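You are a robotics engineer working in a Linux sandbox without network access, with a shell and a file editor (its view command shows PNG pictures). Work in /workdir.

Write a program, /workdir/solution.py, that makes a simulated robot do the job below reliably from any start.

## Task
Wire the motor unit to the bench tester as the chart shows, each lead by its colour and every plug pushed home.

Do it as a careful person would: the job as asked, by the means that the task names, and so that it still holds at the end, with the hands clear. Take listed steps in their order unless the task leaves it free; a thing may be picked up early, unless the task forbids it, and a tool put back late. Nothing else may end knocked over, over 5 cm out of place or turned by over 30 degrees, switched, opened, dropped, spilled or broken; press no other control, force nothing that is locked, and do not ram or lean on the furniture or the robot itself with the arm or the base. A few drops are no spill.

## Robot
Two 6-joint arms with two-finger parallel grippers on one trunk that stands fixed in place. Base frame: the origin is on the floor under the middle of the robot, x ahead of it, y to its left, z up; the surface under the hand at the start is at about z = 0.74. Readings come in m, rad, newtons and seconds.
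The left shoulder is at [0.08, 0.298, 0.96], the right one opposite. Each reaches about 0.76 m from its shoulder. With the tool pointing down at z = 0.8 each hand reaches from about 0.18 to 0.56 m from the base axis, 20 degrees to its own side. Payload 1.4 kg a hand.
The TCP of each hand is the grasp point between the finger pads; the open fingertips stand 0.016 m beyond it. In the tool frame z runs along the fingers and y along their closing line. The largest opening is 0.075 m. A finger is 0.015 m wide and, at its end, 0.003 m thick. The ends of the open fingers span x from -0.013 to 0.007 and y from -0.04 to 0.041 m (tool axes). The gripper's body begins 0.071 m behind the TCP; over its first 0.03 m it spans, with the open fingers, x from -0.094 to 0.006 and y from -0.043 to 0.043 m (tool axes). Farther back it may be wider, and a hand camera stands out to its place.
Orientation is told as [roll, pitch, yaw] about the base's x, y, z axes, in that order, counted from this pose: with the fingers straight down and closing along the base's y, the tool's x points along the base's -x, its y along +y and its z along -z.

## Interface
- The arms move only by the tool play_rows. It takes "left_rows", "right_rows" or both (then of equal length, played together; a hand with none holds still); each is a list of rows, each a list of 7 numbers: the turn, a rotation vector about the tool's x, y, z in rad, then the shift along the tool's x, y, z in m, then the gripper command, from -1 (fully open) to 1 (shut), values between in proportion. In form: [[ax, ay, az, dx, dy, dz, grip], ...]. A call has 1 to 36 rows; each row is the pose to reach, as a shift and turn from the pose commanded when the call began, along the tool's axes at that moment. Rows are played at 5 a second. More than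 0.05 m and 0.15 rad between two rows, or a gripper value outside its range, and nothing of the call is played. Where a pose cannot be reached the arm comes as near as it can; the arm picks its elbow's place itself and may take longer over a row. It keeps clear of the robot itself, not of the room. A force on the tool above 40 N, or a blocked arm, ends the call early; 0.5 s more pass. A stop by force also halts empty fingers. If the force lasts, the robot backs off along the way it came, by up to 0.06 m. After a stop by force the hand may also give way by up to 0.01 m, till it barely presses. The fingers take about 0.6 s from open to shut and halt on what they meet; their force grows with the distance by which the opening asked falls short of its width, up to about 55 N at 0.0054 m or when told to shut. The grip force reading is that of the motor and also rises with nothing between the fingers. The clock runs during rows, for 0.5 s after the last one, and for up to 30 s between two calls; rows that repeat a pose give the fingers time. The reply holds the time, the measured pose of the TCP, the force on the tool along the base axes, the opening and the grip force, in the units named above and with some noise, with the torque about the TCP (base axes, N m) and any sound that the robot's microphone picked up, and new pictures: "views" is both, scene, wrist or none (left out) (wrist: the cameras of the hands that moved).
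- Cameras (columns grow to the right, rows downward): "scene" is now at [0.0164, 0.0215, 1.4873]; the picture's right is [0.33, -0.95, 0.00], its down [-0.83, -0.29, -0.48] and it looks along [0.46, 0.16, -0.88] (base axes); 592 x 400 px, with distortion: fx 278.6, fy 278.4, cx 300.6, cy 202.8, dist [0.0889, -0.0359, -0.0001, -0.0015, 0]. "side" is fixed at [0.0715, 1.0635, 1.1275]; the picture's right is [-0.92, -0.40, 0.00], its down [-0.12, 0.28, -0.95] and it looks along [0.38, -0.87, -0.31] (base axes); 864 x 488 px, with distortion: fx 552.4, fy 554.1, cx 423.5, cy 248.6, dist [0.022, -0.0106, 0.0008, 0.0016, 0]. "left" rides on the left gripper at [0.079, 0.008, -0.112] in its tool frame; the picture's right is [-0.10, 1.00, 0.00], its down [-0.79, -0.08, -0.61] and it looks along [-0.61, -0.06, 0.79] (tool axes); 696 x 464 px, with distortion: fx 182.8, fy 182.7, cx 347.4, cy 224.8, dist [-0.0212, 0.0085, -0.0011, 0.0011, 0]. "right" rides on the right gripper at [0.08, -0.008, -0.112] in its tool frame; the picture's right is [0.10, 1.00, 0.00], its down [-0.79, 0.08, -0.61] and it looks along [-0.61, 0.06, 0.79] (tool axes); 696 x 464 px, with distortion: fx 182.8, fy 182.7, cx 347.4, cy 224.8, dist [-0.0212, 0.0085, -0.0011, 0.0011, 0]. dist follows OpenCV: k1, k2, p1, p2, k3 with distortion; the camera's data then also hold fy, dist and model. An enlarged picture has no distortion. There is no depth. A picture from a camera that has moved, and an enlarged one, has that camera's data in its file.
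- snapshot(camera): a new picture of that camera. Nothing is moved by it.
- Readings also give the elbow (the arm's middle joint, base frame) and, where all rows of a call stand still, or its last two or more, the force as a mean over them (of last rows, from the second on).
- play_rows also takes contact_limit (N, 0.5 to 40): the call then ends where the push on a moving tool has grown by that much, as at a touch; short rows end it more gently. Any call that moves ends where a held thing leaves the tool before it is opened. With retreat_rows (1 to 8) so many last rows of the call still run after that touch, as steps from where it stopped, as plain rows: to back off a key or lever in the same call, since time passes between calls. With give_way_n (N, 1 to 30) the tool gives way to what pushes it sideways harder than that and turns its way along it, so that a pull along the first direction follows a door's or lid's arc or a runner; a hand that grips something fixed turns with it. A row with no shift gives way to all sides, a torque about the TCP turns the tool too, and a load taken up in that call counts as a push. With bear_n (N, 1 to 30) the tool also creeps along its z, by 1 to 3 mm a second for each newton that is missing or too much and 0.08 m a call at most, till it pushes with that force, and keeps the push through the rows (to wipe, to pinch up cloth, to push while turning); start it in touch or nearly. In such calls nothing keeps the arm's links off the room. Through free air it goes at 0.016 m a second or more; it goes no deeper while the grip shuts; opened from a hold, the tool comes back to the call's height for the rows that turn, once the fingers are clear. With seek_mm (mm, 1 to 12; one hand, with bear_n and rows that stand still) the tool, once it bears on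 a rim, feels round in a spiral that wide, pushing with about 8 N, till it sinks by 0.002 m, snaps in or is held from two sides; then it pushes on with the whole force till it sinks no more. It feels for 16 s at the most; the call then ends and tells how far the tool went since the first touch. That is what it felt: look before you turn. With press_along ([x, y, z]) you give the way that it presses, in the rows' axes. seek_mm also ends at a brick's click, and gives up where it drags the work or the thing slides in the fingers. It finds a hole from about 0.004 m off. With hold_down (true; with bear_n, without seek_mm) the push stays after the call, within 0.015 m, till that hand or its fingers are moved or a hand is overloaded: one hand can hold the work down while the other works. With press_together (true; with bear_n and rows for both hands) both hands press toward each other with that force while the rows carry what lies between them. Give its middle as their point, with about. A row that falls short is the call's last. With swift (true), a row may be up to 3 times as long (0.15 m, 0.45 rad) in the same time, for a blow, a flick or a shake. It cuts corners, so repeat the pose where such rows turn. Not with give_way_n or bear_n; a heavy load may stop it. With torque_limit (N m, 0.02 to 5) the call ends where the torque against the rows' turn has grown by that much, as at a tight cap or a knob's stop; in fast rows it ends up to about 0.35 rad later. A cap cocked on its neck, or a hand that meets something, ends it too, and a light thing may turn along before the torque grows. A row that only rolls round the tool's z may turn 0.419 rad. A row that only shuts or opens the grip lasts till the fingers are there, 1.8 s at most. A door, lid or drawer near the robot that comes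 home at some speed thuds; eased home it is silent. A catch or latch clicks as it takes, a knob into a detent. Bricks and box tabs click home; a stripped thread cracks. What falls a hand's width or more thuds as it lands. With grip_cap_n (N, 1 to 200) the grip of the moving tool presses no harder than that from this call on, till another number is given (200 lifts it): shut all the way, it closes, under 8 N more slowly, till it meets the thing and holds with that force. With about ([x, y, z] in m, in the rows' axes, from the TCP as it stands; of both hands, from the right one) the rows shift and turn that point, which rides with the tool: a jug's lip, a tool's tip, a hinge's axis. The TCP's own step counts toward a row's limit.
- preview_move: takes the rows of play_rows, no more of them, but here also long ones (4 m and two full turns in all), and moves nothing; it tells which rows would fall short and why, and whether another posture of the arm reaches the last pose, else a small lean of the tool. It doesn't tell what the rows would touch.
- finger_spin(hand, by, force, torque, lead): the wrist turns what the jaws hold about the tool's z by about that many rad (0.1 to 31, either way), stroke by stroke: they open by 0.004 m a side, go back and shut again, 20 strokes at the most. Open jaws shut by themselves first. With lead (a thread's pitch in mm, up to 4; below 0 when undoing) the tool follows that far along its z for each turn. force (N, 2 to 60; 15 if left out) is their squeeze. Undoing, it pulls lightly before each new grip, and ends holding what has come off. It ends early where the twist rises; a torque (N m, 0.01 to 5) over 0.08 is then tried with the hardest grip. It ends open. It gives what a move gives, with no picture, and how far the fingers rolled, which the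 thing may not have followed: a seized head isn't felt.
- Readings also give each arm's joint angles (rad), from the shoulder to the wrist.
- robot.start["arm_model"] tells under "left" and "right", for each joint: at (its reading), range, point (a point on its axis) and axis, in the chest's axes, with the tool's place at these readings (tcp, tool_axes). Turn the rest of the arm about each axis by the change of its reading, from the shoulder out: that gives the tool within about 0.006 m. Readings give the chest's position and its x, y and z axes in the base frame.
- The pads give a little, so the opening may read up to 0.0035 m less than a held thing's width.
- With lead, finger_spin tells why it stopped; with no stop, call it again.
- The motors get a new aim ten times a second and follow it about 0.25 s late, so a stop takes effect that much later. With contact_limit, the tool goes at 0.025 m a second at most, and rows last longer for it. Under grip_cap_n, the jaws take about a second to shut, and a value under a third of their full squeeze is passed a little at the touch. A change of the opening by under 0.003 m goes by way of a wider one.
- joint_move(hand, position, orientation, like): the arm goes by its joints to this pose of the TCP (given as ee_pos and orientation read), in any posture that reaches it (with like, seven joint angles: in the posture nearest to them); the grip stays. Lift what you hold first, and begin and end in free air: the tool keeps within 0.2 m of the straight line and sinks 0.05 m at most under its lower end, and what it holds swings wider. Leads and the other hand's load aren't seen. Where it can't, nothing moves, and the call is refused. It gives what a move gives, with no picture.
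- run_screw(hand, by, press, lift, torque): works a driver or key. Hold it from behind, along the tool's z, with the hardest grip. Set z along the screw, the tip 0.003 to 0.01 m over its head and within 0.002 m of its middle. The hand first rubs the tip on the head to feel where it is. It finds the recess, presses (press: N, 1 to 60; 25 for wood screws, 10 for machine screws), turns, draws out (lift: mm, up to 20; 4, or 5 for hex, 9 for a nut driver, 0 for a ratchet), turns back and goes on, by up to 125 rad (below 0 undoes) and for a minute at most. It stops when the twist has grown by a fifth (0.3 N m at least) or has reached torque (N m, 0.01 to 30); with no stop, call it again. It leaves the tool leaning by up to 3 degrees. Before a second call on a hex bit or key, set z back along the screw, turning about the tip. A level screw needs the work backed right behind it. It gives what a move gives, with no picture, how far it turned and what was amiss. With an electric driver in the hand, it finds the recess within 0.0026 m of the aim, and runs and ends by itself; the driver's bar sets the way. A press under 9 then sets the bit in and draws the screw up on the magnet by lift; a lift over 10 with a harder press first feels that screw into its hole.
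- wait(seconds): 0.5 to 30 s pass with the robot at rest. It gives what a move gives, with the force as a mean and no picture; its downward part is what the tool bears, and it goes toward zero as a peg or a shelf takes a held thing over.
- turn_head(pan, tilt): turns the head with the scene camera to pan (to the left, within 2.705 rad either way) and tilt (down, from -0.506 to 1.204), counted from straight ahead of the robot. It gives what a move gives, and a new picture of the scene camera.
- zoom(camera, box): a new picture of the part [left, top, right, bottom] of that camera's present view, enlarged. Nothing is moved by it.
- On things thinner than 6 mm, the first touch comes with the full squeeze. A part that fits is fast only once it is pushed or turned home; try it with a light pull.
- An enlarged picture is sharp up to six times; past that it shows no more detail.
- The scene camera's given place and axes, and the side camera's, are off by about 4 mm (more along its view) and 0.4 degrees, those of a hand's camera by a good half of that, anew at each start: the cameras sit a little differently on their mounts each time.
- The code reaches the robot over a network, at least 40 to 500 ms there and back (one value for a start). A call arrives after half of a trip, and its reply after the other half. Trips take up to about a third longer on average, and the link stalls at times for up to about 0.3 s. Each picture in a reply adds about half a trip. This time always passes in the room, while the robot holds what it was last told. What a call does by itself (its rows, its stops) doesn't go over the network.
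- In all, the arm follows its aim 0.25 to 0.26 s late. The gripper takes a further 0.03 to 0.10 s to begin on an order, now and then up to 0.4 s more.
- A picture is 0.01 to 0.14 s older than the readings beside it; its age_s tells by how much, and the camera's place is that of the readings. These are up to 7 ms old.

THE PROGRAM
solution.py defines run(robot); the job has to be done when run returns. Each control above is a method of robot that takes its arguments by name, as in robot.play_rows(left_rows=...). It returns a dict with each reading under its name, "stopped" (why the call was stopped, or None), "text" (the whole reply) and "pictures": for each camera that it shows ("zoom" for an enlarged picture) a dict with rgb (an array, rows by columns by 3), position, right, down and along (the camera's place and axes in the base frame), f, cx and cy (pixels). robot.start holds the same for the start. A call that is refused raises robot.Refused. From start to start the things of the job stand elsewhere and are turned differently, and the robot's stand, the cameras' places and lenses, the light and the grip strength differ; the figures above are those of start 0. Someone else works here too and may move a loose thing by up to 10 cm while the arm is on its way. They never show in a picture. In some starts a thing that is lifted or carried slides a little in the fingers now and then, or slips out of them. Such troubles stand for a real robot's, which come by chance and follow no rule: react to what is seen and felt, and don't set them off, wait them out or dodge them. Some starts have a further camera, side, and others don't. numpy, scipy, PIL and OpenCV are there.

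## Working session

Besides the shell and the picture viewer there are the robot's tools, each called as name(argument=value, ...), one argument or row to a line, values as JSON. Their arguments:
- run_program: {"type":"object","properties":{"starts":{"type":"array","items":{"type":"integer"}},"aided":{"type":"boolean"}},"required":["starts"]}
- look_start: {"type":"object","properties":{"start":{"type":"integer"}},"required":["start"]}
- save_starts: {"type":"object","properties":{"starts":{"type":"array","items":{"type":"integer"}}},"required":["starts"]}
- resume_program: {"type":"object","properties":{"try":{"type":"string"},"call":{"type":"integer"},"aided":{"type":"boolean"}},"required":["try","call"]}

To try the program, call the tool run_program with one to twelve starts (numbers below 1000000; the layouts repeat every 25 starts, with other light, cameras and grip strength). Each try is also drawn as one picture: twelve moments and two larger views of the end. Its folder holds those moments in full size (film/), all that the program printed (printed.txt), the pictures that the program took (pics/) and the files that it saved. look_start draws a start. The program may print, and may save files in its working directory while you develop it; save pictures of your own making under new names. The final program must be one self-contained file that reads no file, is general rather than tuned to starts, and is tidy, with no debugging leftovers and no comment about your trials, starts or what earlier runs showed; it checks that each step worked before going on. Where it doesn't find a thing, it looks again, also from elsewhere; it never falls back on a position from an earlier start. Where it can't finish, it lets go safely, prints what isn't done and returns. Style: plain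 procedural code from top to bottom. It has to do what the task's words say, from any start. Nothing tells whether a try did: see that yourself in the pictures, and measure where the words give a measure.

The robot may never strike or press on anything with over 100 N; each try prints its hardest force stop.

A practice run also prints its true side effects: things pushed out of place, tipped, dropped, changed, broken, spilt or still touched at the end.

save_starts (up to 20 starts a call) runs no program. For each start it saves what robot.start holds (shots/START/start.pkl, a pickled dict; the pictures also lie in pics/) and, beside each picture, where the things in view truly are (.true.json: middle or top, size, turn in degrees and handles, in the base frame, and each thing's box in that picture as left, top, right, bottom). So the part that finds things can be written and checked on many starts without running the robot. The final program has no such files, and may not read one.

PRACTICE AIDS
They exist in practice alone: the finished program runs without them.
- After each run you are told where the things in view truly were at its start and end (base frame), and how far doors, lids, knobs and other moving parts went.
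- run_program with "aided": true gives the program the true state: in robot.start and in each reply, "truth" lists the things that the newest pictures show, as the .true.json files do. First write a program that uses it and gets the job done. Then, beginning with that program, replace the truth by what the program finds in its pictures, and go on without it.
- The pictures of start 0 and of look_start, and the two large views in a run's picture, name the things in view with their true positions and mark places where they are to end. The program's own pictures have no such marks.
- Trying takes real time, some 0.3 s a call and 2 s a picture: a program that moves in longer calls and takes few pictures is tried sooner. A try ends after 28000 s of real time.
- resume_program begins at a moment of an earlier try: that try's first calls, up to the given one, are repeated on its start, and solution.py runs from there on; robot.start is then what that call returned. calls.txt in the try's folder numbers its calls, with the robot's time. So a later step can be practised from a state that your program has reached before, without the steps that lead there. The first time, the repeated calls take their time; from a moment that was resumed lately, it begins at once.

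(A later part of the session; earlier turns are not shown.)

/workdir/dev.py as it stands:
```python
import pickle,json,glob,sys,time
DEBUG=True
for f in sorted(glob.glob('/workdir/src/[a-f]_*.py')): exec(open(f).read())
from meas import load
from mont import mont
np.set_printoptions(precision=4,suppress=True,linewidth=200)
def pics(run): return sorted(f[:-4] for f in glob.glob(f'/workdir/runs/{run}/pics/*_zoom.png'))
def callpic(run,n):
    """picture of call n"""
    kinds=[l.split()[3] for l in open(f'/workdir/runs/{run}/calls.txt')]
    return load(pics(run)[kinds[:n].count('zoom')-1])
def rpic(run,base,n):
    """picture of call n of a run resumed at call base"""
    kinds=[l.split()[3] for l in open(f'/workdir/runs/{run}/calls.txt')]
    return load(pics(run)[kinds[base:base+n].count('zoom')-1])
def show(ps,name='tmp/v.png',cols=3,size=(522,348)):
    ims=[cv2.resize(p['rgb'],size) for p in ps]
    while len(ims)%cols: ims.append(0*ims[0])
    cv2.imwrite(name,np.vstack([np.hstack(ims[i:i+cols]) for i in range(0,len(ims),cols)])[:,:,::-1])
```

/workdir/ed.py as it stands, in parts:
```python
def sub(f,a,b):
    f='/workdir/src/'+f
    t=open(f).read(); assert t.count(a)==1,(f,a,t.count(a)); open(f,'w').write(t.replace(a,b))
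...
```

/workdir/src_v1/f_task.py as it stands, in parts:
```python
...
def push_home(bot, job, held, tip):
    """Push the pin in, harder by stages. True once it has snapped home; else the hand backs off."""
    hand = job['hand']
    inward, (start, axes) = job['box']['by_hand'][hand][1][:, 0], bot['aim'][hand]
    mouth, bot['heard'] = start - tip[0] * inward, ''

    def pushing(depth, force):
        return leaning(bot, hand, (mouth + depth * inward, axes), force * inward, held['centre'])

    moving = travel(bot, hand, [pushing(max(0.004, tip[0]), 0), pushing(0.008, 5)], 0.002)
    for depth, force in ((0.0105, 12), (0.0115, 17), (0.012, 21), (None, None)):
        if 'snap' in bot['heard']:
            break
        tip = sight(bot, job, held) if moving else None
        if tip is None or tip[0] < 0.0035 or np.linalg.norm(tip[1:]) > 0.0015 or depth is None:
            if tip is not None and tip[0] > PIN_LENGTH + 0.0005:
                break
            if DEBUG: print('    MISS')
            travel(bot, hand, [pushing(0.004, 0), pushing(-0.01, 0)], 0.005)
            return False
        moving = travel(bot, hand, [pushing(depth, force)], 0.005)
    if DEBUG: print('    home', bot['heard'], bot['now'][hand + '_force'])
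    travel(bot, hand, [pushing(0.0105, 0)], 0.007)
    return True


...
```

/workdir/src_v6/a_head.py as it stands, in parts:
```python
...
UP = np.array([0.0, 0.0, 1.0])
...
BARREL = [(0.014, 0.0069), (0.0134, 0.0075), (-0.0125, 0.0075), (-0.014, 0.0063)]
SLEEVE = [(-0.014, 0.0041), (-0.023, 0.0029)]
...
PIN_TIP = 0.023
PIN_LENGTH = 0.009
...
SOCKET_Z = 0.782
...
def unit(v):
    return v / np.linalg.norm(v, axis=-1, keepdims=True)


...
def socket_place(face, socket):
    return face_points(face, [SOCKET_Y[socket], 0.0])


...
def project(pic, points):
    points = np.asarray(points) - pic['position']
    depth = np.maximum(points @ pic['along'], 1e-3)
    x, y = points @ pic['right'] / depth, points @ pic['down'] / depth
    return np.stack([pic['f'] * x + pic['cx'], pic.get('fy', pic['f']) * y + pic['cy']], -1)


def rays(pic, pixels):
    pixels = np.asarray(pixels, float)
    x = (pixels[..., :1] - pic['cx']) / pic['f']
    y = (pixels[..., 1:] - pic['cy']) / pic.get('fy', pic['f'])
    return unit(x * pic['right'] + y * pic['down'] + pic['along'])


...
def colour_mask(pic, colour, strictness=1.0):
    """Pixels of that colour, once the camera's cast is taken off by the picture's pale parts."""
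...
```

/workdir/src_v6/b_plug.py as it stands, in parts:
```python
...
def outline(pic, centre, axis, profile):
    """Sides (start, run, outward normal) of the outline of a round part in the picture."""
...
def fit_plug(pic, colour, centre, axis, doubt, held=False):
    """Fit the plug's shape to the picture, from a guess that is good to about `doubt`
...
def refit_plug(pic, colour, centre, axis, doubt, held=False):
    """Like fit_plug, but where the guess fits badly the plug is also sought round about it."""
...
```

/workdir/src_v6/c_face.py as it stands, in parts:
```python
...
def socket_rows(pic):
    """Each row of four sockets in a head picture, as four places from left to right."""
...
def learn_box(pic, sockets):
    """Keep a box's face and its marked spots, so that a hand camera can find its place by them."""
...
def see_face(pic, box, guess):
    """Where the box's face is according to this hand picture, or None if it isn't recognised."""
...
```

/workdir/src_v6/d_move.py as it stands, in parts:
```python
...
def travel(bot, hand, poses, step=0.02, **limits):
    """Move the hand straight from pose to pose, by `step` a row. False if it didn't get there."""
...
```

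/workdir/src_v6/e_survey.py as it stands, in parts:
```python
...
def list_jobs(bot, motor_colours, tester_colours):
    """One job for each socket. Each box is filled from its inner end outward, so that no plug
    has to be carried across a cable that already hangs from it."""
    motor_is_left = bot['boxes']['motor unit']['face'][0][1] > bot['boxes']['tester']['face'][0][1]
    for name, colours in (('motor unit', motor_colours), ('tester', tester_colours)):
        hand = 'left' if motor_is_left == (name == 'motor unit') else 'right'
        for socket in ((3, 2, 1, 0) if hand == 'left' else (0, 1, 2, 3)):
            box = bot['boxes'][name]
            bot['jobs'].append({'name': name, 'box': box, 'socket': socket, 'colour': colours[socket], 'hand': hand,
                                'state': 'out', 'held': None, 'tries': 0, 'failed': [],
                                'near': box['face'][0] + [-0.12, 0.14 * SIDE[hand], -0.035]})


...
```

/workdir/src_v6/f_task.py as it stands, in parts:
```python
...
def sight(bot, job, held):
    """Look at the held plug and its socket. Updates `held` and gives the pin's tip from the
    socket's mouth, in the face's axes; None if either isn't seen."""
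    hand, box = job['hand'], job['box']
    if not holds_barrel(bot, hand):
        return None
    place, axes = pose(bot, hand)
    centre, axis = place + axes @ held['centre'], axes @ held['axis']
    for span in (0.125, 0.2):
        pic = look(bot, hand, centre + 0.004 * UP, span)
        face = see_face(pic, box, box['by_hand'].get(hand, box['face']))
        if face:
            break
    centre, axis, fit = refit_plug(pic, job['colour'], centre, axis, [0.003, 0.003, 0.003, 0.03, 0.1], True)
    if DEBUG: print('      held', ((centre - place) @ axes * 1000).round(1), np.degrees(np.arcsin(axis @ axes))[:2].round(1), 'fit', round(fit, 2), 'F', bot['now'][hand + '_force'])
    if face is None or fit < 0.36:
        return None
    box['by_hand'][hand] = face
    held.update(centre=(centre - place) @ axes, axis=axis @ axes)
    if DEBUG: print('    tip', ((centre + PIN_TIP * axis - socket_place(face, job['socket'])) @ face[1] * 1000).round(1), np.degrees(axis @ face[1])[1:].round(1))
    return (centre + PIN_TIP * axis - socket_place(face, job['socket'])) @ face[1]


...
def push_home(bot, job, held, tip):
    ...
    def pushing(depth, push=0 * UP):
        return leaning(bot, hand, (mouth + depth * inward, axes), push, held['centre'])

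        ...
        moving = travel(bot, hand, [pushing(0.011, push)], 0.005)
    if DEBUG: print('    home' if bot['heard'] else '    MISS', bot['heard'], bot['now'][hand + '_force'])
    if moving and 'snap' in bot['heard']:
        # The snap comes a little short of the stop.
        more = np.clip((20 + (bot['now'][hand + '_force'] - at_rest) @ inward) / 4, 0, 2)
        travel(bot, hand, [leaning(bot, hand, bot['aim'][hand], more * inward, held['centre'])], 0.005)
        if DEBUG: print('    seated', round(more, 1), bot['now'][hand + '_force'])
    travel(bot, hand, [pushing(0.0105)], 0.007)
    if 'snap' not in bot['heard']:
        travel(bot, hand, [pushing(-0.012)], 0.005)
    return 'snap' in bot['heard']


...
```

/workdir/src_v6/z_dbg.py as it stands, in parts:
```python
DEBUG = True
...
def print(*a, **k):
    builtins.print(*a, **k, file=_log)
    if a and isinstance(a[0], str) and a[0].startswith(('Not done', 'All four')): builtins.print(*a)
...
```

```bash
cd /workdir && sed -n '/^def refit_plug/,/^def lying/p' src/b_plug.py | head -40; sed -n '/^def fit_plug/,/^def refit/p' src/b_plug.py | head -60; sed -n '/^def see_face/,$p' src/c_face.py | head -48
```

```text
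def refit_plug(pic, colour, centre, axis, doubt, held=False):
    """Like fit_plug, but where the guess fits badly the plug is also sought round about it."""
    fits, frame = [fit_plug(pic, colour, centre, axis, doubt, held)], frame_along(axis)
    if fits[0][2] < 0.65:
        fits += [fit_plug(pic, colour, centre + frame @ move, frame @ direction(0, slope),
                          np.multiply(doubt, [2, 1, 2, 1, 2]), held) for *move, slope in OTHER_GUESSES]
    return max(fits, key=lambda each: each[2] + 0.12 * (each is fits[0]))


def likeliest_axis(pic, coloured, centre):
    """The level axis that best explains a coloured blob as a barrel with its dark sleeve and
    its cable behind it, and a score for that."""
    frames = np.array([frame_along(direction(yaw)) for yaw in np.radians(np.arange(0, 360, 10))])
    body = [[s, t, 0] for s in (-0.011, 0.011) for t in (-0.005, 0.005)]
    flanks = [[s, t, 0] for s in (-0.008, 0.008) for t in (-0.013, 0.013)]
    sleeve = [[-s, 0, 0.001] for s in (0.017, 0.019, 0.021)]
    cable = [[-s, 0, 0] for s in (0.026, 0.029, 0.032)]

    def seen(image, spots):
        return sample(image, project(pic, centre + np.array(spots) @ frames.transpose(0, 2, 1))).mean(1)

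    light = blur(pic['rgb'].max(2), 1.0)
    dark = np.clip(1 - seen(light, sleeve) / (seen(light, body) + 1), 0, 1)
    score = seen(coloured, body) - seen(coloured, flanks) + dark + 0.5 * seen(coloured, cable)
    # In doubt, the plug points away from the robot.
    best = np.argmax(score + 0.15 * frames[:, 0, 0])
    return frames[best, :, 0], score[best]


def lying_plugs(pic, colour, doubt_up, pitches):
def fit_plug(pic, colour, centre, axis, doubt, held=False):
    """Fit the plug's shape to the picture, from a guess that is good to about `doubt`
    (along, across, up, yaw, pitch). Gives centre, axis and the part of the outline that fits."""
    tinted, frame = tint(pic, colour), frame_along(axis)
    radius = PLUG_RADIUS * pixels_per_metre(pic, centre)
    x, nudges = np.zeros(5), np.diag([2e-5] * 3 + [5e-4] * 2)

    def placed(x):
        return centre + frame @ x[:3], frame @ direction(x[3], x[4])

    def misses(x):
        return np.concatenate([beyond(outline(pic, *placed(x), BARREL), rim) + (0 if held else EDGE_INSET),
                               beyond(outline(pic, *placed(x), SLEEVE), collar)])

    def residuals(x):
        miss = misses(x) / max(0.7, reach / 4)
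        return np.concatenate([0.4 * np.sign(miss) * np.sqrt(np.log1p(miss ** 2)), x / doubt])

    def slopes(x):
        here = residuals(x)
        return np.column_stack([(residuals(x + nudge) - here) / nudge.sum() for nudge in nudges])

    for part in (0.6, 0.35, 0.15, 0.07):
        reach = max(2, round(part * radius))
        middle, forward = placed(x)
        pixels, normals = along_outline(outline(pic, middle, forward, BARREL), 120)
        if held:
            # The fingers hide the upper flanks.
            rear, above = project(pic, middle - 0.0125 * forward + [0 * UP, 0.001 * UP])
            clear = ((pixels - rear) @ (above - rear) < 0) | (normals @ unit(above - rear) > 0.7)
            pixels, normals = pixels[clear], normals[clear]
        rim, wanted = colour_edges(tinted, pixels, normals, reach), len(pixels)
        if len(rim) < 20:
            return centre, axis, 0.0
        pixels, normals = along_outline(outline(pic, middle, forward, SLEEVE), 40)
        on_barrel = beyond(outline(pic, middle, forward, BARREL), pixels) < -0.25 * radius
        collar = np.empty((0, 2))
        if on_barrel.any() and forward @ unit(middle - pic['position']) > 0.5:
            collar = colour_edges(tinted, pixels[on_barrel], -normals[on_barrel], reach)
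        x = least_squares(residuals, x, slopes, x_scale=nudges.sum(1), max_nfev=12).x
    fitting = np.abs(misses(x)[:len(rim)]) < max(0.8, 0.025 * radius)
    return *placed(x), fitting.sum() / wanted


def refit_plug(pic, colour, centre, axis, doubt, held=False):
def see_face(pic, box, guess):
    """Where the box's face is according to this hand picture, or None if it isn't recognised."""
    eye = pic['position']
    votes = sum(cv2.dilate(np.clip(scores - 0.6, 0, 1) ** 2, np.ones((7, 7)))
                for scores in spot_scores(pic, box, guess, 100, 2))
    face = face_points(guess, (100 - 2 * peak(blur(votes, 2))[0]) * FACE_PIXEL), guess[1]

    def moved(x):
        return eye + turn(x[3:]) @ (face[0] - eye) + x[:3], turn(x[3:]) @ face[1]

    def misses(x):
        origin, axes = moved(x)
        hits = eye + sights * ((origin - eye) @ axes[:, 0] / (sights @ axes[:, 0]))[:, None]
        return (hits - origin) @ axes[:, 1:] - box['true'][matched]

    def residuals(x):
        miss, (origin, axes) = misses(x) / softness, moved(x)
        size = np.linalg.norm(miss, axis=1, keepdims=True) + 1e-9
        return np.concatenate([(miss * np.sqrt(np.log1p(size ** 2)) / size).ravel(),
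                               turn_between(guess[1], axes) / 0.1, (origin - guess[0]) / 0.03])

    for reach, softness in ((24, 2e-3), (14, 1e-3), (8, 4e-4), (4, 2e-4), (3, 2e-4)):
        shifts, scores = map(np.array, zip(*map(peak, spot_scores(pic, box, face, reach))))
        matched = scores > 0.82
        if matched.sum() < 12:
            return None
        sights = unit(face_points(face, (box['drawn'] - (shifts - reach) * FACE_PIXEL)[matched]) - eye)
        x = least_squares(residuals, np.zeros(6), x_scale=[1e-3] * 3 + [1e-2] * 3, max_nfev=30).x
        agreeing = np.sum(np.linalg.norm(misses(x), axis=1) < 4e-4)
        face = moved(x)
    if DEBUG: print('      face', agreeing, 'of', matched.sum(), len(matched))
    return face if agreeing >= 20 else None
```

resume_program(
  try="041_start5021",
  call=333,
)

```text
start 5021: the program ran to its end; ended at 602 s after 57 calls; force stops 0; side effects: none; picture: runs/043_start5021/film.png
truly, at the start (base frame, m): red lead middle [0.391, 0.287, 0.743]; red plug middle [0.479, 0.648, 0.747], turned -36.0 degrees; red plug middle [0.353, -0.081, 0.747], turned -161.0 degrees; blue lead middle [0.246, 0.169, 0.743]; blue plug middle [0.273, 0.543, 0.747], turned -28.0 degrees; blue plug middle [0.277, -0.204, 0.747], turned -152.0 degrees; yellow lead middle [0.402, 0.152, 0.743]; yellow plug middle [0.397, 0.525, 0.747], turned -23.0 degrees; yellow plug middle [0.457, -0.216, 0.747], turned -147.0 degrees; green lead middle [0.317, 0.205, 0.743]; green plug middle [0.33, 0.579, 0.747], turned -26.0 degrees; green plug middle [0.363, -0.166, 0.747], turned -150.0 degrees
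truly, at the end (base frame, m): red lead middle [0.339, 0.257, 0.755]; red plug middle [0.451, 0.531, 0.782], turned -88.0 degrees; red plug middle [0.452, -0.044, 0.782], turned -91.0 degrees; blue lead middle [0.293, 0.24, 0.754]; blue plug middle [0.451, 0.484, 0.781], turned -91.0 degrees; blue plug middle [0.451, 0.052, 0.782], turned -88.0 degrees; yellow lead middle [0.334, 0.161, 0.754]; yellow plug middle [0.451, 0.436, 0.783], turned -89.0 degrees; yellow plug middle [0.452, -0.092, 0.782], turned -90.0 degrees; green lead middle [0.275, 0.2, 0.754]; green plug middle [0.451, 0.388, 0.783], turned -89.0 degrees; green plug middle [0.451, 0.004, 0.783], turned -89.0 degrees; outlet guard middle [0.305, 0.82, 0.77], turned -90.0 degrees
All four leads are wired as the chart shows.
```

```bash
cd /workdir && cut -c1-150 runs/043_start5021/log.txt | grep -v 'gaps\|preview_move' | head -90
```

```text
  #4   #5 check motor unit green home [0.  0.5 0. ] 0.9
check motor unit yellow home [0.  0.5 0. ] 0.86
check motor unit blue home [-0.8 -0.5  0. ] 0.86
check motor unit red out [0. 0. 0.] 0.0
  #6 check tester blue home [ 0.3 -0.5  0. ] 0.87
check tester green home [ 0.6 -0.2  0. ] 0.9
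check tester red home [0.3 0.2 0. ] 0.89
check tester yellow home [0.4 0.2 0. ] 0.88
  #7 found motor unit red [0.445  0.5378 0.7475] 4.0 clutter 0.0
=== 526 s motor unit red try 1  left [0.445  0.5378 0.7475]
  grasp is left [0.    0.75  0.    0.001 0.   ]
  #11   hover [-5.4 -1.6  3.1] 0.0
  #14   tips [0. 0. 0.] [0. 0. 0.] 
  grasp [  5.7   1.4 -21.3] [ 6. -3.] fit 0.88 F [-2.0, 0.0, 2.0]
  #16   grasp [-0.5 -0.5  0.6] [ 6.  -3.1] fit 0.88 F [-1.4, -0.8, 2.3]
  width 0.0125 52.3 [-2.2, -0.8, 1.0] 
=== 542 s motor unit red try 1 carry
  #19       face 49 of 72 261
      held [-1.4  0.4 12.6] [-47.2   0.2] fit 0.7 F [-3.2, -2.6, 1.7]
    tip [-27.6   1.5  -6.4] [-2.6 -2.6]
  #21       face 48 of 65 261
      held [-1.6  0.1 12.9] [-47.2   0.1] fit 0.72 F [-2.4, -2.1, 1.6]
    tip [-11.9   1.9   0.5] [0.  0.2]
  #23       face 48 of 62 261
      held [-1.4  0.  13. ] [-47.3   0.1] fit 0.78 F [-3.7, -1.7, 1.6]
    tip [-2.   0.6  0.9] [0.3 1.2]
  #25       face 48 of 60 261
      held [-1.7  0.1 13.1] [-47.3   0.2] fit 0.79 F [-10.4, -4.1, 3.1]
    tip [6.7 2.4 1.4] [0.5 1.4]
  #27       face 48 of 61 261
      held [-1.3  0.5 13.2] [-47.4   0.2] fit 0.8 F [-22.4, -4.8, 4.3]
    tip [7.1 2.5 1.2] [0.8 1.1]
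    push [10.6 -1.3  2.9]
  #29       face 45 of 60 261
      held [-1.4  0.7 13. ] [-47.4   0.1] fit 0.83 F [-20.3, -2.2, 3.3]
    tip [6.9 2.5 1.1] [0.9 1. ]
    push [13.3 -0.9  4.7]
  #31       face 48 of 61 261
      held [-1.5  0.2 12.8] [-47.4   0.2] fit 0.8 F [-21.9, -1.7, 1.6]
    tip [6.9 2.5 1.1] [1.  1.1]
    push [17.1 -0.1  5.3]
    MISS  [-25.6, -2.6, 0.0]
  #35       face 47 of 61 261
      held [-1.5  0.3 13.1] [-47.5   0.4] fit 0.82 F [2.5, 2.5, -1.2]
    tip [-12.7  -1.8  -3.1] [1.4 0.3]
  #37       face 47 of 62 261
      held [-1.7  0.3 12.9] [-47.5   0.4] fit 0.82 F [-3.6, -2.8, 1.3]
    tip [-2.3  3.4  4. ] [-0.6  1.5]
  #39       face 51 of 67 261
      held [-1.2  0.3 13.3] [-47.3   0.1] fit 0.77 F [-3.5, -3.4, 1.0]
    tip [-2.8 -0.   0.6] [-0.1 -0.2]
  #41       face 42 of 53 261
      held [-1.6  0.2 13.4] [-47.4   0.2] fit 0.82 F [-8.0, -3.6, -0.9]
    tip [ 7.9 -0.5 -0.1] [-0.7  0.1]
  #43       face 42 of 53 261
      held [-1.4 -0.1 12.9] [-47.3   0.1] fit 0.79 F [-14.5, -3.2, -4.9]
    tip [10.8 -1.3 -1.5] [-0.7 -0.3]
    push [16.8  1.1 -4.1]
  #45       face 43 of 52 261
      held [-1.8  0.2 13.2] [-47.2   0.1] fit 0.81 F [-13.5, -2.8, -2.2]
    tip [11.8 -1.3 -1.6] [-0.8 -0.1]
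    push [24.8  2.2 -6.2]
  ! 46 play_rows heard: snap
    home heard: snap [-15.5, -1.0, -8.2]
    seated 2.0 [-20.9, -2.6, 2.0]
  #52 check motor unit green home [0.  0.5 0. ] 0.88
check motor unit yellow home [-0.   0.4  0. ] 0.84
check motor unit blue home [-0.7 -0.5  0. ] 0.84
check motor unit red home [-0.5 -0.7 -0. ] 0.86
  #53 check tester blue home [ 0.3 -0.5  0. ] 0.87
check tester green home [ 0.6 -0.2  0. ] 0.88
check tester red home [0.3 0.2 0. ] 0.87
check tester yellow home [0.4 0.2 0. ] 0.88
All four leads are wired as the chart shows.
```

```bash
cd /workdir && cat > tmp/an5021.py <<'E'
exec(open('dev.py').read())
import pickle
run='041_start5021'; boxes={}
for n in (5,7):
    pic=callpic(run,n); rows=socket_rows(pic); box=learn_box(pic,rows[0]); boxes['motor unit' if box['shade']<0.75 else 'tester']=box
dz=np.mean([b['face'][0][2] for b in boxes.values()])-SOCKET_Z
box=boxes['motor unit']; face0=(box['face'][0]-dz*UP,box['face'][1])
kinds=[l.split()[3] for l in open(f'runs/{run}/calls.txt')]
zs=[i+1 for i,k in enumerate(kinds) if k=='zoom']
face=face0; prior=None
for n in [z for z in zs if 346<z<420 or 728<z<738]:
    pic=callpic(run,n)
    if pic['position'][2]>1.2 or pic['along'][2]<-0.75: prior=None; continue
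    f=see_face(pic,box,face)
    if f is None: print(n,'no face'); continue
    face=f; C=np.array([pic['right'],pic['down'],pic['along']])
    if prior is None:
        m=colour_mask(pic,'red'); d=cv2.distanceTransform(m.astype(np.uint8),cv2.DIST_L2,5); y,x=np.unravel_index(d.argmax(),d.shape)
        r=rays(pic,[[x,y]])[0]; c=pic['position']+unit(r)*0.153; prior=(C@(c-pic['position']),C@face[1][:,0])
    c,a=pic['position']+prior[0]@C,prior[1]@C
    for _ in range(2): c,a,fit=refit_plug(pic,'red',c,a,[0.003,0.003,0.003,0.03,0.1],True)
    prior=(C@(c-pic['position']),C@a)
    print(n,((c+PIN_TIP*a-socket_place(face,0))@face[1]*1000).round(1),np.degrees(a@face[1])[1:].round(1),'fit',round(fit,2),'dist',round(np.linalg.norm(prior[0]),4),'face',(face[0]*1000).round(1))
E
python3 tmp/an5021.py 2>&1 | grep -v '      face'; sed -n '/^def learn_box/,/^def spot_scores/p' src/c_face.py
```

```text
348 [-12.9  10.5 -22.4] [0. 0.] fit 0.0 dist 0.153 face [463.6 462.2 785.8]
350 [-14.6   9.7 -28.2] [ 1.1 -3. ] fit 0.0 dist 0.153 face [464.  461.9 785.8]
352 [ -9.3   7.9 -29.4] [ 1.4 -3. ] fit 0.0 dist 0.153 face [464.1 462.  785.6]
354 [  2.1   8.7 -28. ] [ 1.7 -2.1] fit 0.0 dist 0.153 face [465.8 461.2 786.3]
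356 [  2.    8.7 -28.1] [ 2.  -2.2] fit 0.0 dist 0.153 face [467.8 460.5 788.1]
358 [  2.1   8.9 -28.1] [ 1.9 -2.3] fit 0.0 dist 0.153 face [468.9 461.3 789. ]
360 [  2.3   9.4 -27.9] [ 2.  -2.2] fit 0.0 dist 0.153 face [470.  461.7 790.3]
364 [-16.8   7.1 -32. ] [ 2.3 -3.5] fit 0.0 dist 0.153 face [463.1 463.9 786.5]
366 [ -6.8  12.1 -26.5] [ 0.5 -1.7] fit 0.0 dist 0.153 face [464.5 461.6 785.4]
368 [ -7.    6.8 -30.2] [ 0.5 -3.5] fit 0.0 dist 0.153 face [464.4 461.8 785.6]
370 [  1.9   7.1 -28.2] [ 0.3 -2.9] fit 0.0 dist 0.153 face [466.1 461.1 786.5]
372 [  2.    7.2 -28.1] [ 0.5 -3. ] fit 0.0 dist 0.153 face [468.3 460.9 788.7]
374 [  2.    7.3 -28.1] [ 0.5 -3. ] fit 0.0 dist 0.153 face [468.6 460.6 788.6]
376 [  2.    8.3 -27.2] [ 0.7 -2.9] fit 0.0 dist 0.153 face [470.1 462.6 790.8]
380 [-19.    3.6 -34.4] [ 0.8 -4.5] fit 0.0 dist 0.153 face [463.2 463.8 786.5]
382 [ -7.9  10.6 -26. ] [ 0.7 -1.5] fit 0.0 dist 0.153 face [464.3 461.8 785.6]
384 [ -6.8   7.9 -29.3] [ 0.5 -3. ] fit 0.0 dist 0.153 face [464.2 461.9 785.5]
386 [  2.    8.3 -28.2] [ 0.7 -2.3] fit 0.0 dist 0.153 face [466.  461.3 786.6]
388 [  2.3   8.3 -28.2] [ 0.5 -2.5] fit 0.0 dist 0.153 face [467.9 460.8 788.4]
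390 [  2.3   8.6 -28.1] [ 0.7 -2.5] fit 0.0 dist 0.153 face [469.6 462.2 790.6]
392 [  2.1   8.8 -27.9] [ 0.9 -2.6] fit 0.0 dist 0.153 face [469.5 461.8 790.1]
396 [-20.5   2.8 -35.7] [ 0.7 -4.6] fit 0.0 dist 0.153 face [463.1 464.  786.2]
398 [ -7.6  10.2 -26.3] [ 0.7 -0.6] fit 0.0 dist 0.153 face [464.4 461.7 785.4]
400 [ -5.5   8.8 -28.3] [ 0.9 -1.8] fit 0.0 dist 0.153 face [464.2 461.7 785.5]
402 [ -7.3   8.2 -29.4] [ 1.1 -2.6] fit 0.0 dist 0.153 face [464.3 461.8 785.7]
404 [  2.2   8.1 -27.6] [ 1.4 -1.7] fit 0.0 dist 0.153 face [465.6 461.6 786.4]
406 [  2.6   8.1 -27.7] [ 1.2 -1.9] fit 0.0 dist 0.153 face [467.9 460.9 788.4]
408 [  2.5   8.1 -27.6] [ 1.3 -2.1] fit 0.0 dist 0.153 face [468.4 460.4 788.6]
410 [  2.6   8.3 -27.6] [ 1.4 -1.7] fit 0.0 dist 0.153 face [469.8 461.  789.9]
729 [-30.4   9.9 -34.2] [-0.3 -4.3] fit 0.0 dist 0.153 face [463.3 462.3 785.7]
731 [-17.2   8.3 -29.7] [ 1.1 -3.4] fit 0.0 dist 0.153 face [464.3 462.1 785.9]
733 [ -9.6   7.5 -31.2] [ 1.2 -2.3] fit 0.0 dist 0.153 face [464.3 461.9 785.5]
735 [  2.8   5.9 -32.6] [ 0.9 -2.2] fit 0.0 dist 0.153 face [465.6 461.9 786.4]
737 [  5.    5.8 -32.5] [ 1.1 -2.3] fit 0.0 dist 0.153 face [467.6 461.2 788. ]
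def learn_box(pic, sockets):
    """Keep a box's face and its marked spots, so that a hand camera can find its place by them."""
    face = face_of_sockets(pic, sockets)
    view = face_view(pic, face, FACE_SPAN, FACE_PIXEL)
    image = np.log(blur(view, 1.0) + 8)
    marked = np.pad(cv2.cornerMinEigenVal(image, 2 * PATCH - 3, 3)[PATCH:-PATCH, PATCH:-PATCH], PATCH)
    spots, faintest = [], 0.03 * marked.max()
    while marked.max() > faintest:
        row, col = np.unravel_index(marked.argmax(), marked.shape)
        spots.append((col, row))
        cv2.circle(marked, (int(col), int(row)), 12, 0, -1)
    spots = np.array(spots)
    drawn = face_grid(FACE_SPAN, FACE_PIXEL)[spots[:, 1], spots[:, 0]]
    # The print lies a little behind the sockets' rings, which shifts it in a slanting view.
    slant = (face_points(face, drawn) - pic['position']) @ face[1]
    printed = np.hypot(np.abs(drawn[:, :1] - SOCKET_Y).min(1), drawn[:, 1]) > 0.015
    true = drawn + RING_PROUD * printed[:, None] * slant[:, 1:] / slant[:, :1]
    rings = np.median(sample(grey(pic), project(pic, [[socket_place(face, k) + 0.007 * UP for k in range(4)]])))
    return {'face': face, 'image': image, 'spots': spots, 'drawn': drawn, 'true': true,
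            'shade': np.median(view) / rings}


def spot_scores(pic, box, face, reach, stride=1):
```

```bash
cd /workdir && python3 - <<'E'
s=open('tmp/an5021.py').read()
a=s.index("        m=colour_mask"); b=s.index("    c,a=pic['position']+prior")
s=s[:a]+"        h,w=pic['rgb'].shape[:2]; r=rays(pic,[[w/2,h/2]])[0]; c=pic['position']+unit(r)*0.1487-0.004*UP; prior=(C@(c-pic['position']),C@face[1][:,0])\n"+s[b:]
s=s.replace("    prior=(C@(c-pic['position']),C@a)\n","    dist=np.linalg.norm(c-pic['position']); prior=None\n").replace("round(np.linalg.norm(prior[0]),4),'face',(face[0]*1000).round(1)","round(dist,4)")
s=s.replace("if 346<z<420 or 728<z<738","if 346<z<412 or 728<z<738")
open('tmp/an5021.py','w').write(s)
E
python3 tmp/an5021.py 2>&1 | grep -v '      face'
```

```text
348 [-9.9  2.5  8. ] [-1.3  3.2] fit 0.84 dist 0.148
350 [-9.5  1.6  1.7] [-0.2  0. ] fit 0.79 dist 0.1484
352 [-4.1 -0.1  0.6] [0.1 0.1] fit 0.78 dist 0.1483
354 [6.8 0.9 2.1] [0.6 1.1] fit 0.81 dist 0.1484
356 [6.8 1.  2.1] [1. 1.] fit 0.79 dist 0.1484
358 [7.1 1.1 2.1] [0.8 0.8] fit 0.81 dist 0.1484
360 [7.1 1.4 2.2] [1.  0.9] fit 0.81 dist 0.1483
364 [-11.2  -0.6  -2. ] [ 1.5 -0.4] fit 0.82 dist 0.1484
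366 [-2.5  4.2  3.6] [-0.3  1.4] fit 0.82 dist 0.1483
368 [-1.5 -1.4 -0.4] [-0.6 -0.5] fit 0.77 dist 0.1485
370 [ 7.  -1.1  1.8] [-0.7  0.1] fit 0.79 dist 0.1484
372 [ 7.  -1.1  1.9] [-0.6  0. ] fit 0.84 dist 0.1483
374 [ 7.1 -1.   1.9] [-0.5  0.1] fit 0.81 dist 0.1484
376 [ 6.9 -0.5  2.6] [-0.4  0. ] fit 0.81 dist 0.1482
380 [-13.2  -4.1  -4.6] [ 0.1 -1.7] fit 0.74 dist 0.1483
382 [-3.7  2.7  4. ] [0.  1.2] fit 0.81 dist 0.1482
384 [-1.8 -0.3  0.5] [-0.6 -0.3] fit 0.81 dist 0.1484
386 [6.7 0.3 1.7] [-0.3  0.4] fit 0.77 dist 0.1483
388 [7.  0.2 1.7] [-0.4  0.2] fit 0.82 dist 0.1483
390 [7.  0.2 1.7] [-0.3  0.2] fit 0.79 dist 0.1483
392 [6.9 0.3 1.9] [-0.1  0.1] fit 0.81 dist 0.1483
396 [-14.8  -4.9  -6.1] [-0.5 -2.5] fit 0.73 dist 0.1481
398 [-4.   2.5  3.6] [-0.1  1.6] fit 0.81 dist 0.1481
400 [-1.   0.7  1.4] [-0.1  0.3] fit 0.81 dist 0.1483
402 [-2.5  0.3  0.3] [ 0.1 -0.4] fit 0.79 dist 0.1483
404 [6.5 0.4 2.2] [0.4 0.6] fit 0.79 dist 0.1482
406 [7.  0.3 2.1] [0.2 0.3] fit 0.78 dist 0.1482
408 [7.  0.3 2.2] [0.4 0.1] fit 0.82 dist 0.1483
410 [7.  0.3 2.2] [0.4 0.6] fit 0.81 dist 0.1483
729 [-23.7   2.4  -3.5] [-1.3 -0.8] fit 0.73 dist 0.1493
731 [-10.6   0.8   1.1] [-0.   0.1] fit 0.78 dist 0.1495
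733 [-3.8  0.2 -0.2] [0.2 1.1] fit 0.77 dist 0.1493
735 [ 8.6 -1.1 -1.4] [-0.1  1.3] fit 0.85 dist 0.1493
737 [10.8 -1.2 -1.4] [0.1 1.3] fit 0.85 dist 0.1493
```

```bash
cd /workdir && cat > tmp/an5021b.py <<'E'
exec(open('tmp/an5021.py').read().split("face=face0; prior=None")[0])
face=face0; ims=[]
for n in (348,350,364,356):
    pic=callpic(run,n); face=see_face(pic,box,face)
    if n in (348,350): continue
    h,w=pic['rgb'].shape[:2]; c=pic['position']+unit(rays(pic,[[w/2,h/2]])[0])*0.1487-0.004*UP; a=face[1][:,0]
    for rng in (-0.008,0,0.008):
        c2,a2,fit=fit_plug(pic,'red',c+rng*unit(c-pic['position']),a,[0.01,0.003,0.003,0.03,0.1],True)
        print(n,'red from',rng,'dist',np.linalg.norm(c2-pic['position']).round(4),round(fit,2),((c2+PIN_TIP*a2-socket_place(face,0))@face[1]*1000).round(1))
    c,a,fit=refit_plug(pic,'red',c,a,[0.003,0.003,0.003,0.03,0.1],True)
    seat=socket_place(face,1)-(PIN_TIP-PIN_LENGTH)*face[1][:,0]
    cb,ab,fb=fit_plug(pic,'blue',seat,face[1][:,0],[0.01,0.003,0.003,0.05,0.05])
    print(n,'blue off',((cb-seat)@face[1]*1000).round(1),round(fb,2),'f',pic['f'],'eye',((pic['position']-socket_place(face,0))@face[1]*1000).round(1))
    K=3; im=cv2.resize(np.clip(pic['rgb']*1.6,0,255).astype(np.uint8),None,fx=K,fy=K,interpolation=cv2.INTER_CUBIC)
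    P=lambda q:np.int32((np.array(q)+0.5)*K)
    for cc,aa in ((c,a),(cb,ab)):
        for sh in (BARREL,SLEEVE): cv2.polylines(im,[P(outline(pic,cc,aa,sh)).reshape(-1,1,2)],True,(255,255,0),1)
    t=np.linspace(0,2*np.pi,60)
    for k in (0,1):
        for r in (0.0105,0.003):
            cv2.polylines(im,[P(project(pic,socket_place(face,k)+np.c_[0*t,np.cos(t),np.sin(t)]*r@face[1].T)).reshape(-1,1,2)],True,(0,255,0),1)
    ims.append(im[int(h*K*0.25):int(h*K*0.8),int(w*K*0.03):int(w*K*0.7)])
cv2.imwrite('tmp/v.png',np.vstack(ims)[:,:,::-1]); print(np.vstack(ims).shape)
E
python3 tmp/an5021b.py 2>&1 | grep -v '      face'
```

```text
364 red from -0.008 dist 0.1483 0.82 [-11.3  -0.7  -2. ]
364 red from 0 dist 0.1485 0.79 [-11.1  -0.8  -2. ]
364 red from 0.008 dist 0.1488 0.78 [-10.8  -0.8  -2.1]
364 blue off [ 1.6  0.2 -0.6] 0.89 f 811.1 eye [-177.8    2.9   35.3]
356 red from -0.008 dist 0.1483 0.79 [6.9 1.  2.1]
356 red from 0 dist 0.1485 0.78 [7.  1.  2.1]
356 red from 0.008 dist 0.1486 0.79 [7.2 1.  2. ]
356 blue off [ 1.7  0.2 -1.1] 0.88 f 811.1 eye [-160.4    5.9   35.6]
(1518, 1399, 3)
```

View /workdir/tmp/v.png

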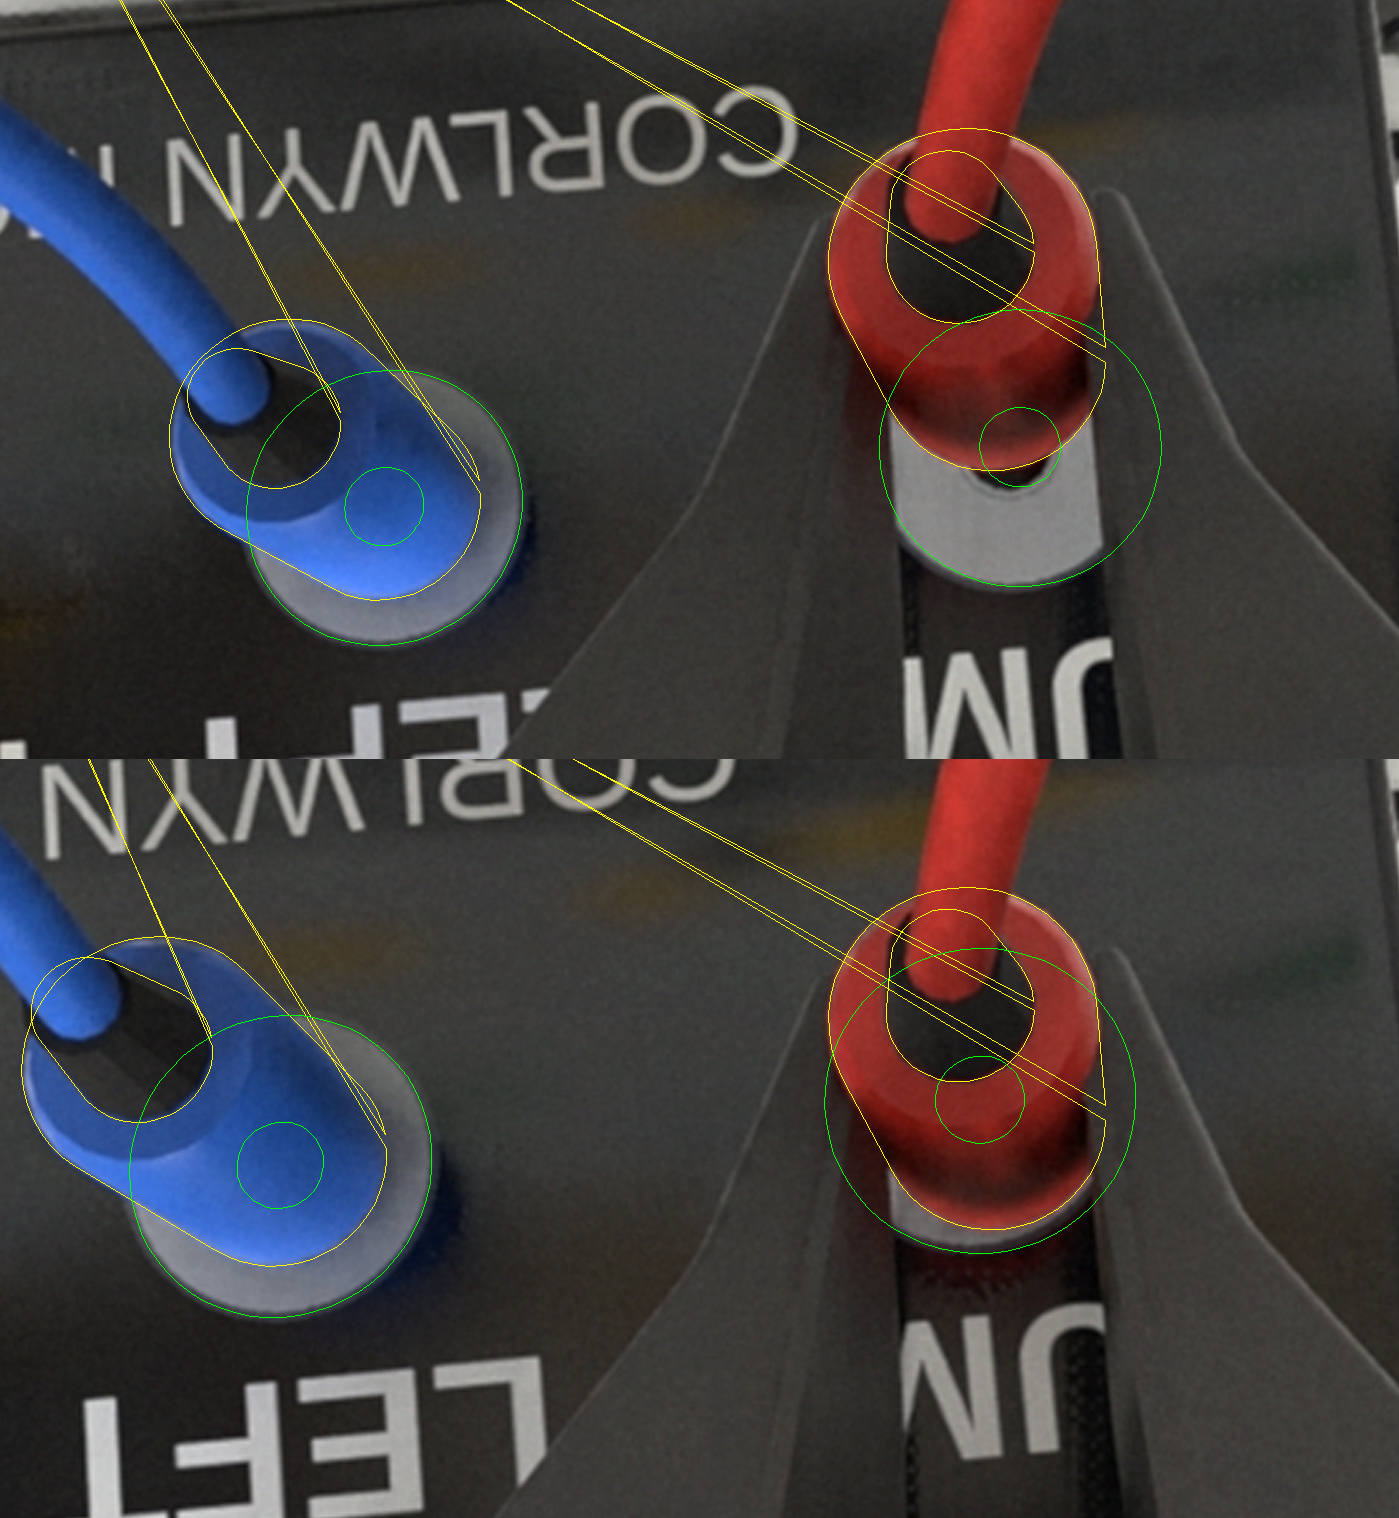

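```bash
cd /workdir && python3 - <<'E'
exec(open('ed.py').read())
sub('e_survey.py',"""'state': 'out', 'held': None, 'tries': 0, 'failed': [],""","""'state': 'out', 'held': None, 'tries': 0, 'failed': [], 'face_off': np.zeros(3),""")
sub('f_task.py',"""    box['by_hand'][hand] = face
""","""    face = box['by_hand'][hand] = face[0] + face[1] @ job['face_off'], face[1]
""")
sub('f_task.py',"""    if 'snap' not in bot['heard']:
        travel(bot, hand, [pushing(-0.012)], 0.005)
    return 'snap' in bot['heard']
""","""    if 'snap' in bot['heard']:
        return True
    travel(bot, hand, [pushing(-0.012)], 0.005)
    if tip is not None and tip[0] < PIN_LENGTH and np.linalg.norm(tip[1:]) > 0.0012:
        # The pin stood on the rim: the face lies about that deep, and the hole rather to the other side.
        lesson = np.append(0.7 * tip[0], -0.001 * unit(tip[1:]))
        job['face_off'] = np.clip(job['face_off'] + lesson, [0, -0.0015, -0.0015], [0.006, 0.0015, 0.0015])
        if DEBUG: print('    lesson', (job['face_off'] * 1000).round(1))
    return False
""")
E
grep -n "face_off" src/*.py | cut -c1-170; ./build.sh resume_run.py; awk 'length>120' src/[a-f]*.py | grep -v 'if DEBUG'
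```

```text
src/e_survey.py:55:                                'state': 'out', 'held': None, 'tries': 0, 'failed': [], 'face_off': np.zeros(3),
src/f_task.py:291:    face = box['by_hand'][hand] = face[0] + face[1] @ job['face_off'], face[1]
src/f_task.py:368:        job['face_off'] = np.clip(job['face_off'] + lesson, [0, -0.0015, -0.0015], [0.006, 0.0015, 0.0015])
src/f_task.py:369:        if DEBUG: print('    lesson', (job['face_off'] * 1000).round(1))
1314 solution.py
```

resume_program(
  try="041_start5021",
  call=333,
)

```text
start 5021: the program ran to its end; ended at 578 s after 41 calls; force stops 0; side effects: none; picture: runs/044_start5021/film.png
truly, at the start (base frame, m): red lead middle [0.391, 0.287, 0.743]; red plug middle [0.479, 0.648, 0.747], turned -36.0 degrees; red plug middle [0.353, -0.081, 0.747], turned -161.0 degrees; blue lead middle [0.246, 0.169, 0.743]; blue plug middle [0.273, 0.543, 0.747], turned -28.0 degrees; blue plug middle [0.277, -0.204, 0.747], turned -152.0 degrees; yellow lead middle [0.402, 0.152, 0.743]; yellow plug middle [0.397, 0.525, 0.747], turned -23.0 degrees; yellow plug middle [0.457, -0.216, 0.747], turned -147.0 degrees; green lead middle [0.317, 0.205, 0.743]; green plug middle [0.33, 0.579, 0.747], turned -26.0 degrees; green plug middle [0.363, -0.166, 0.747], turned -150.0 degrees
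truly, at the end (base frame, m): red lead middle [0.339, 0.257, 0.754]; red plug middle [0.451, 0.531, 0.782], turned -87.0 degrees; red plug middle [0.452, -0.044, 0.782], turned -90.0 degrees; blue lead middle [0.293, 0.24, 0.754]; blue plug middle [0.451, 0.484, 0.781], turned -91.0 degrees; blue plug middle [0.451, 0.052, 0.782], turned -88.0 degrees; yellow lead middle [0.334, 0.161, 0.754]; yellow plug middle [0.451, 0.436, 0.783], turned -89.0 degrees; yellow plug middle [0.452, -0.092, 0.782], turned -90.0 degrees; green lead middle [0.275, 0.2, 0.754]; green plug middle [0.451, 0.388, 0.783], turned -89.0 degrees; green plug middle [0.451, 0.004, 0.783], turned -89.0 degrees; outlet guard middle [0.305, 0.82, 0.77], turned -90.0 degrees
All four leads are wired as the chart shows.
```

```bash
cd /workdir && grep 'carry\|    tip\|push\|home h\|MISS\|seated\|red home\|limit\|blocked\|lesson\|room' runs/044_start5021/log.txt | cut -c1-130
```

```text
check tester red home [0.3 0.2 0. ] 0.89
=== 542 s motor unit red try 1 carry
    tip [-28.2   1.7  -7. ] [-2.2 -2.3]
    tip [-11.    1.8   0.6] [-0.4 -0.3]
    tip [-4.  -0.6 -0.3] [-0.   0.3]
    tip [ 8.5 -1.1 -1.5] [0.2 1. ]
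    tip [11.4 -1.2 -1.5] [0.1 1.1]
    push [15.7 -2.5 -1.3]
    tip [12.6 -1.2 -1.4] [0.3 1.4]
    push [23.9  1.2 -4.1]
    home heard: snap [-15.4, -2.7, -5.8]
    seated 1.6 [-20.8, -2.0, 0.2]
check motor unit red home [-0.6 -1.2 -0. ] 0.87
check tester red home [0.3 0.2 0. ] 0.88
```

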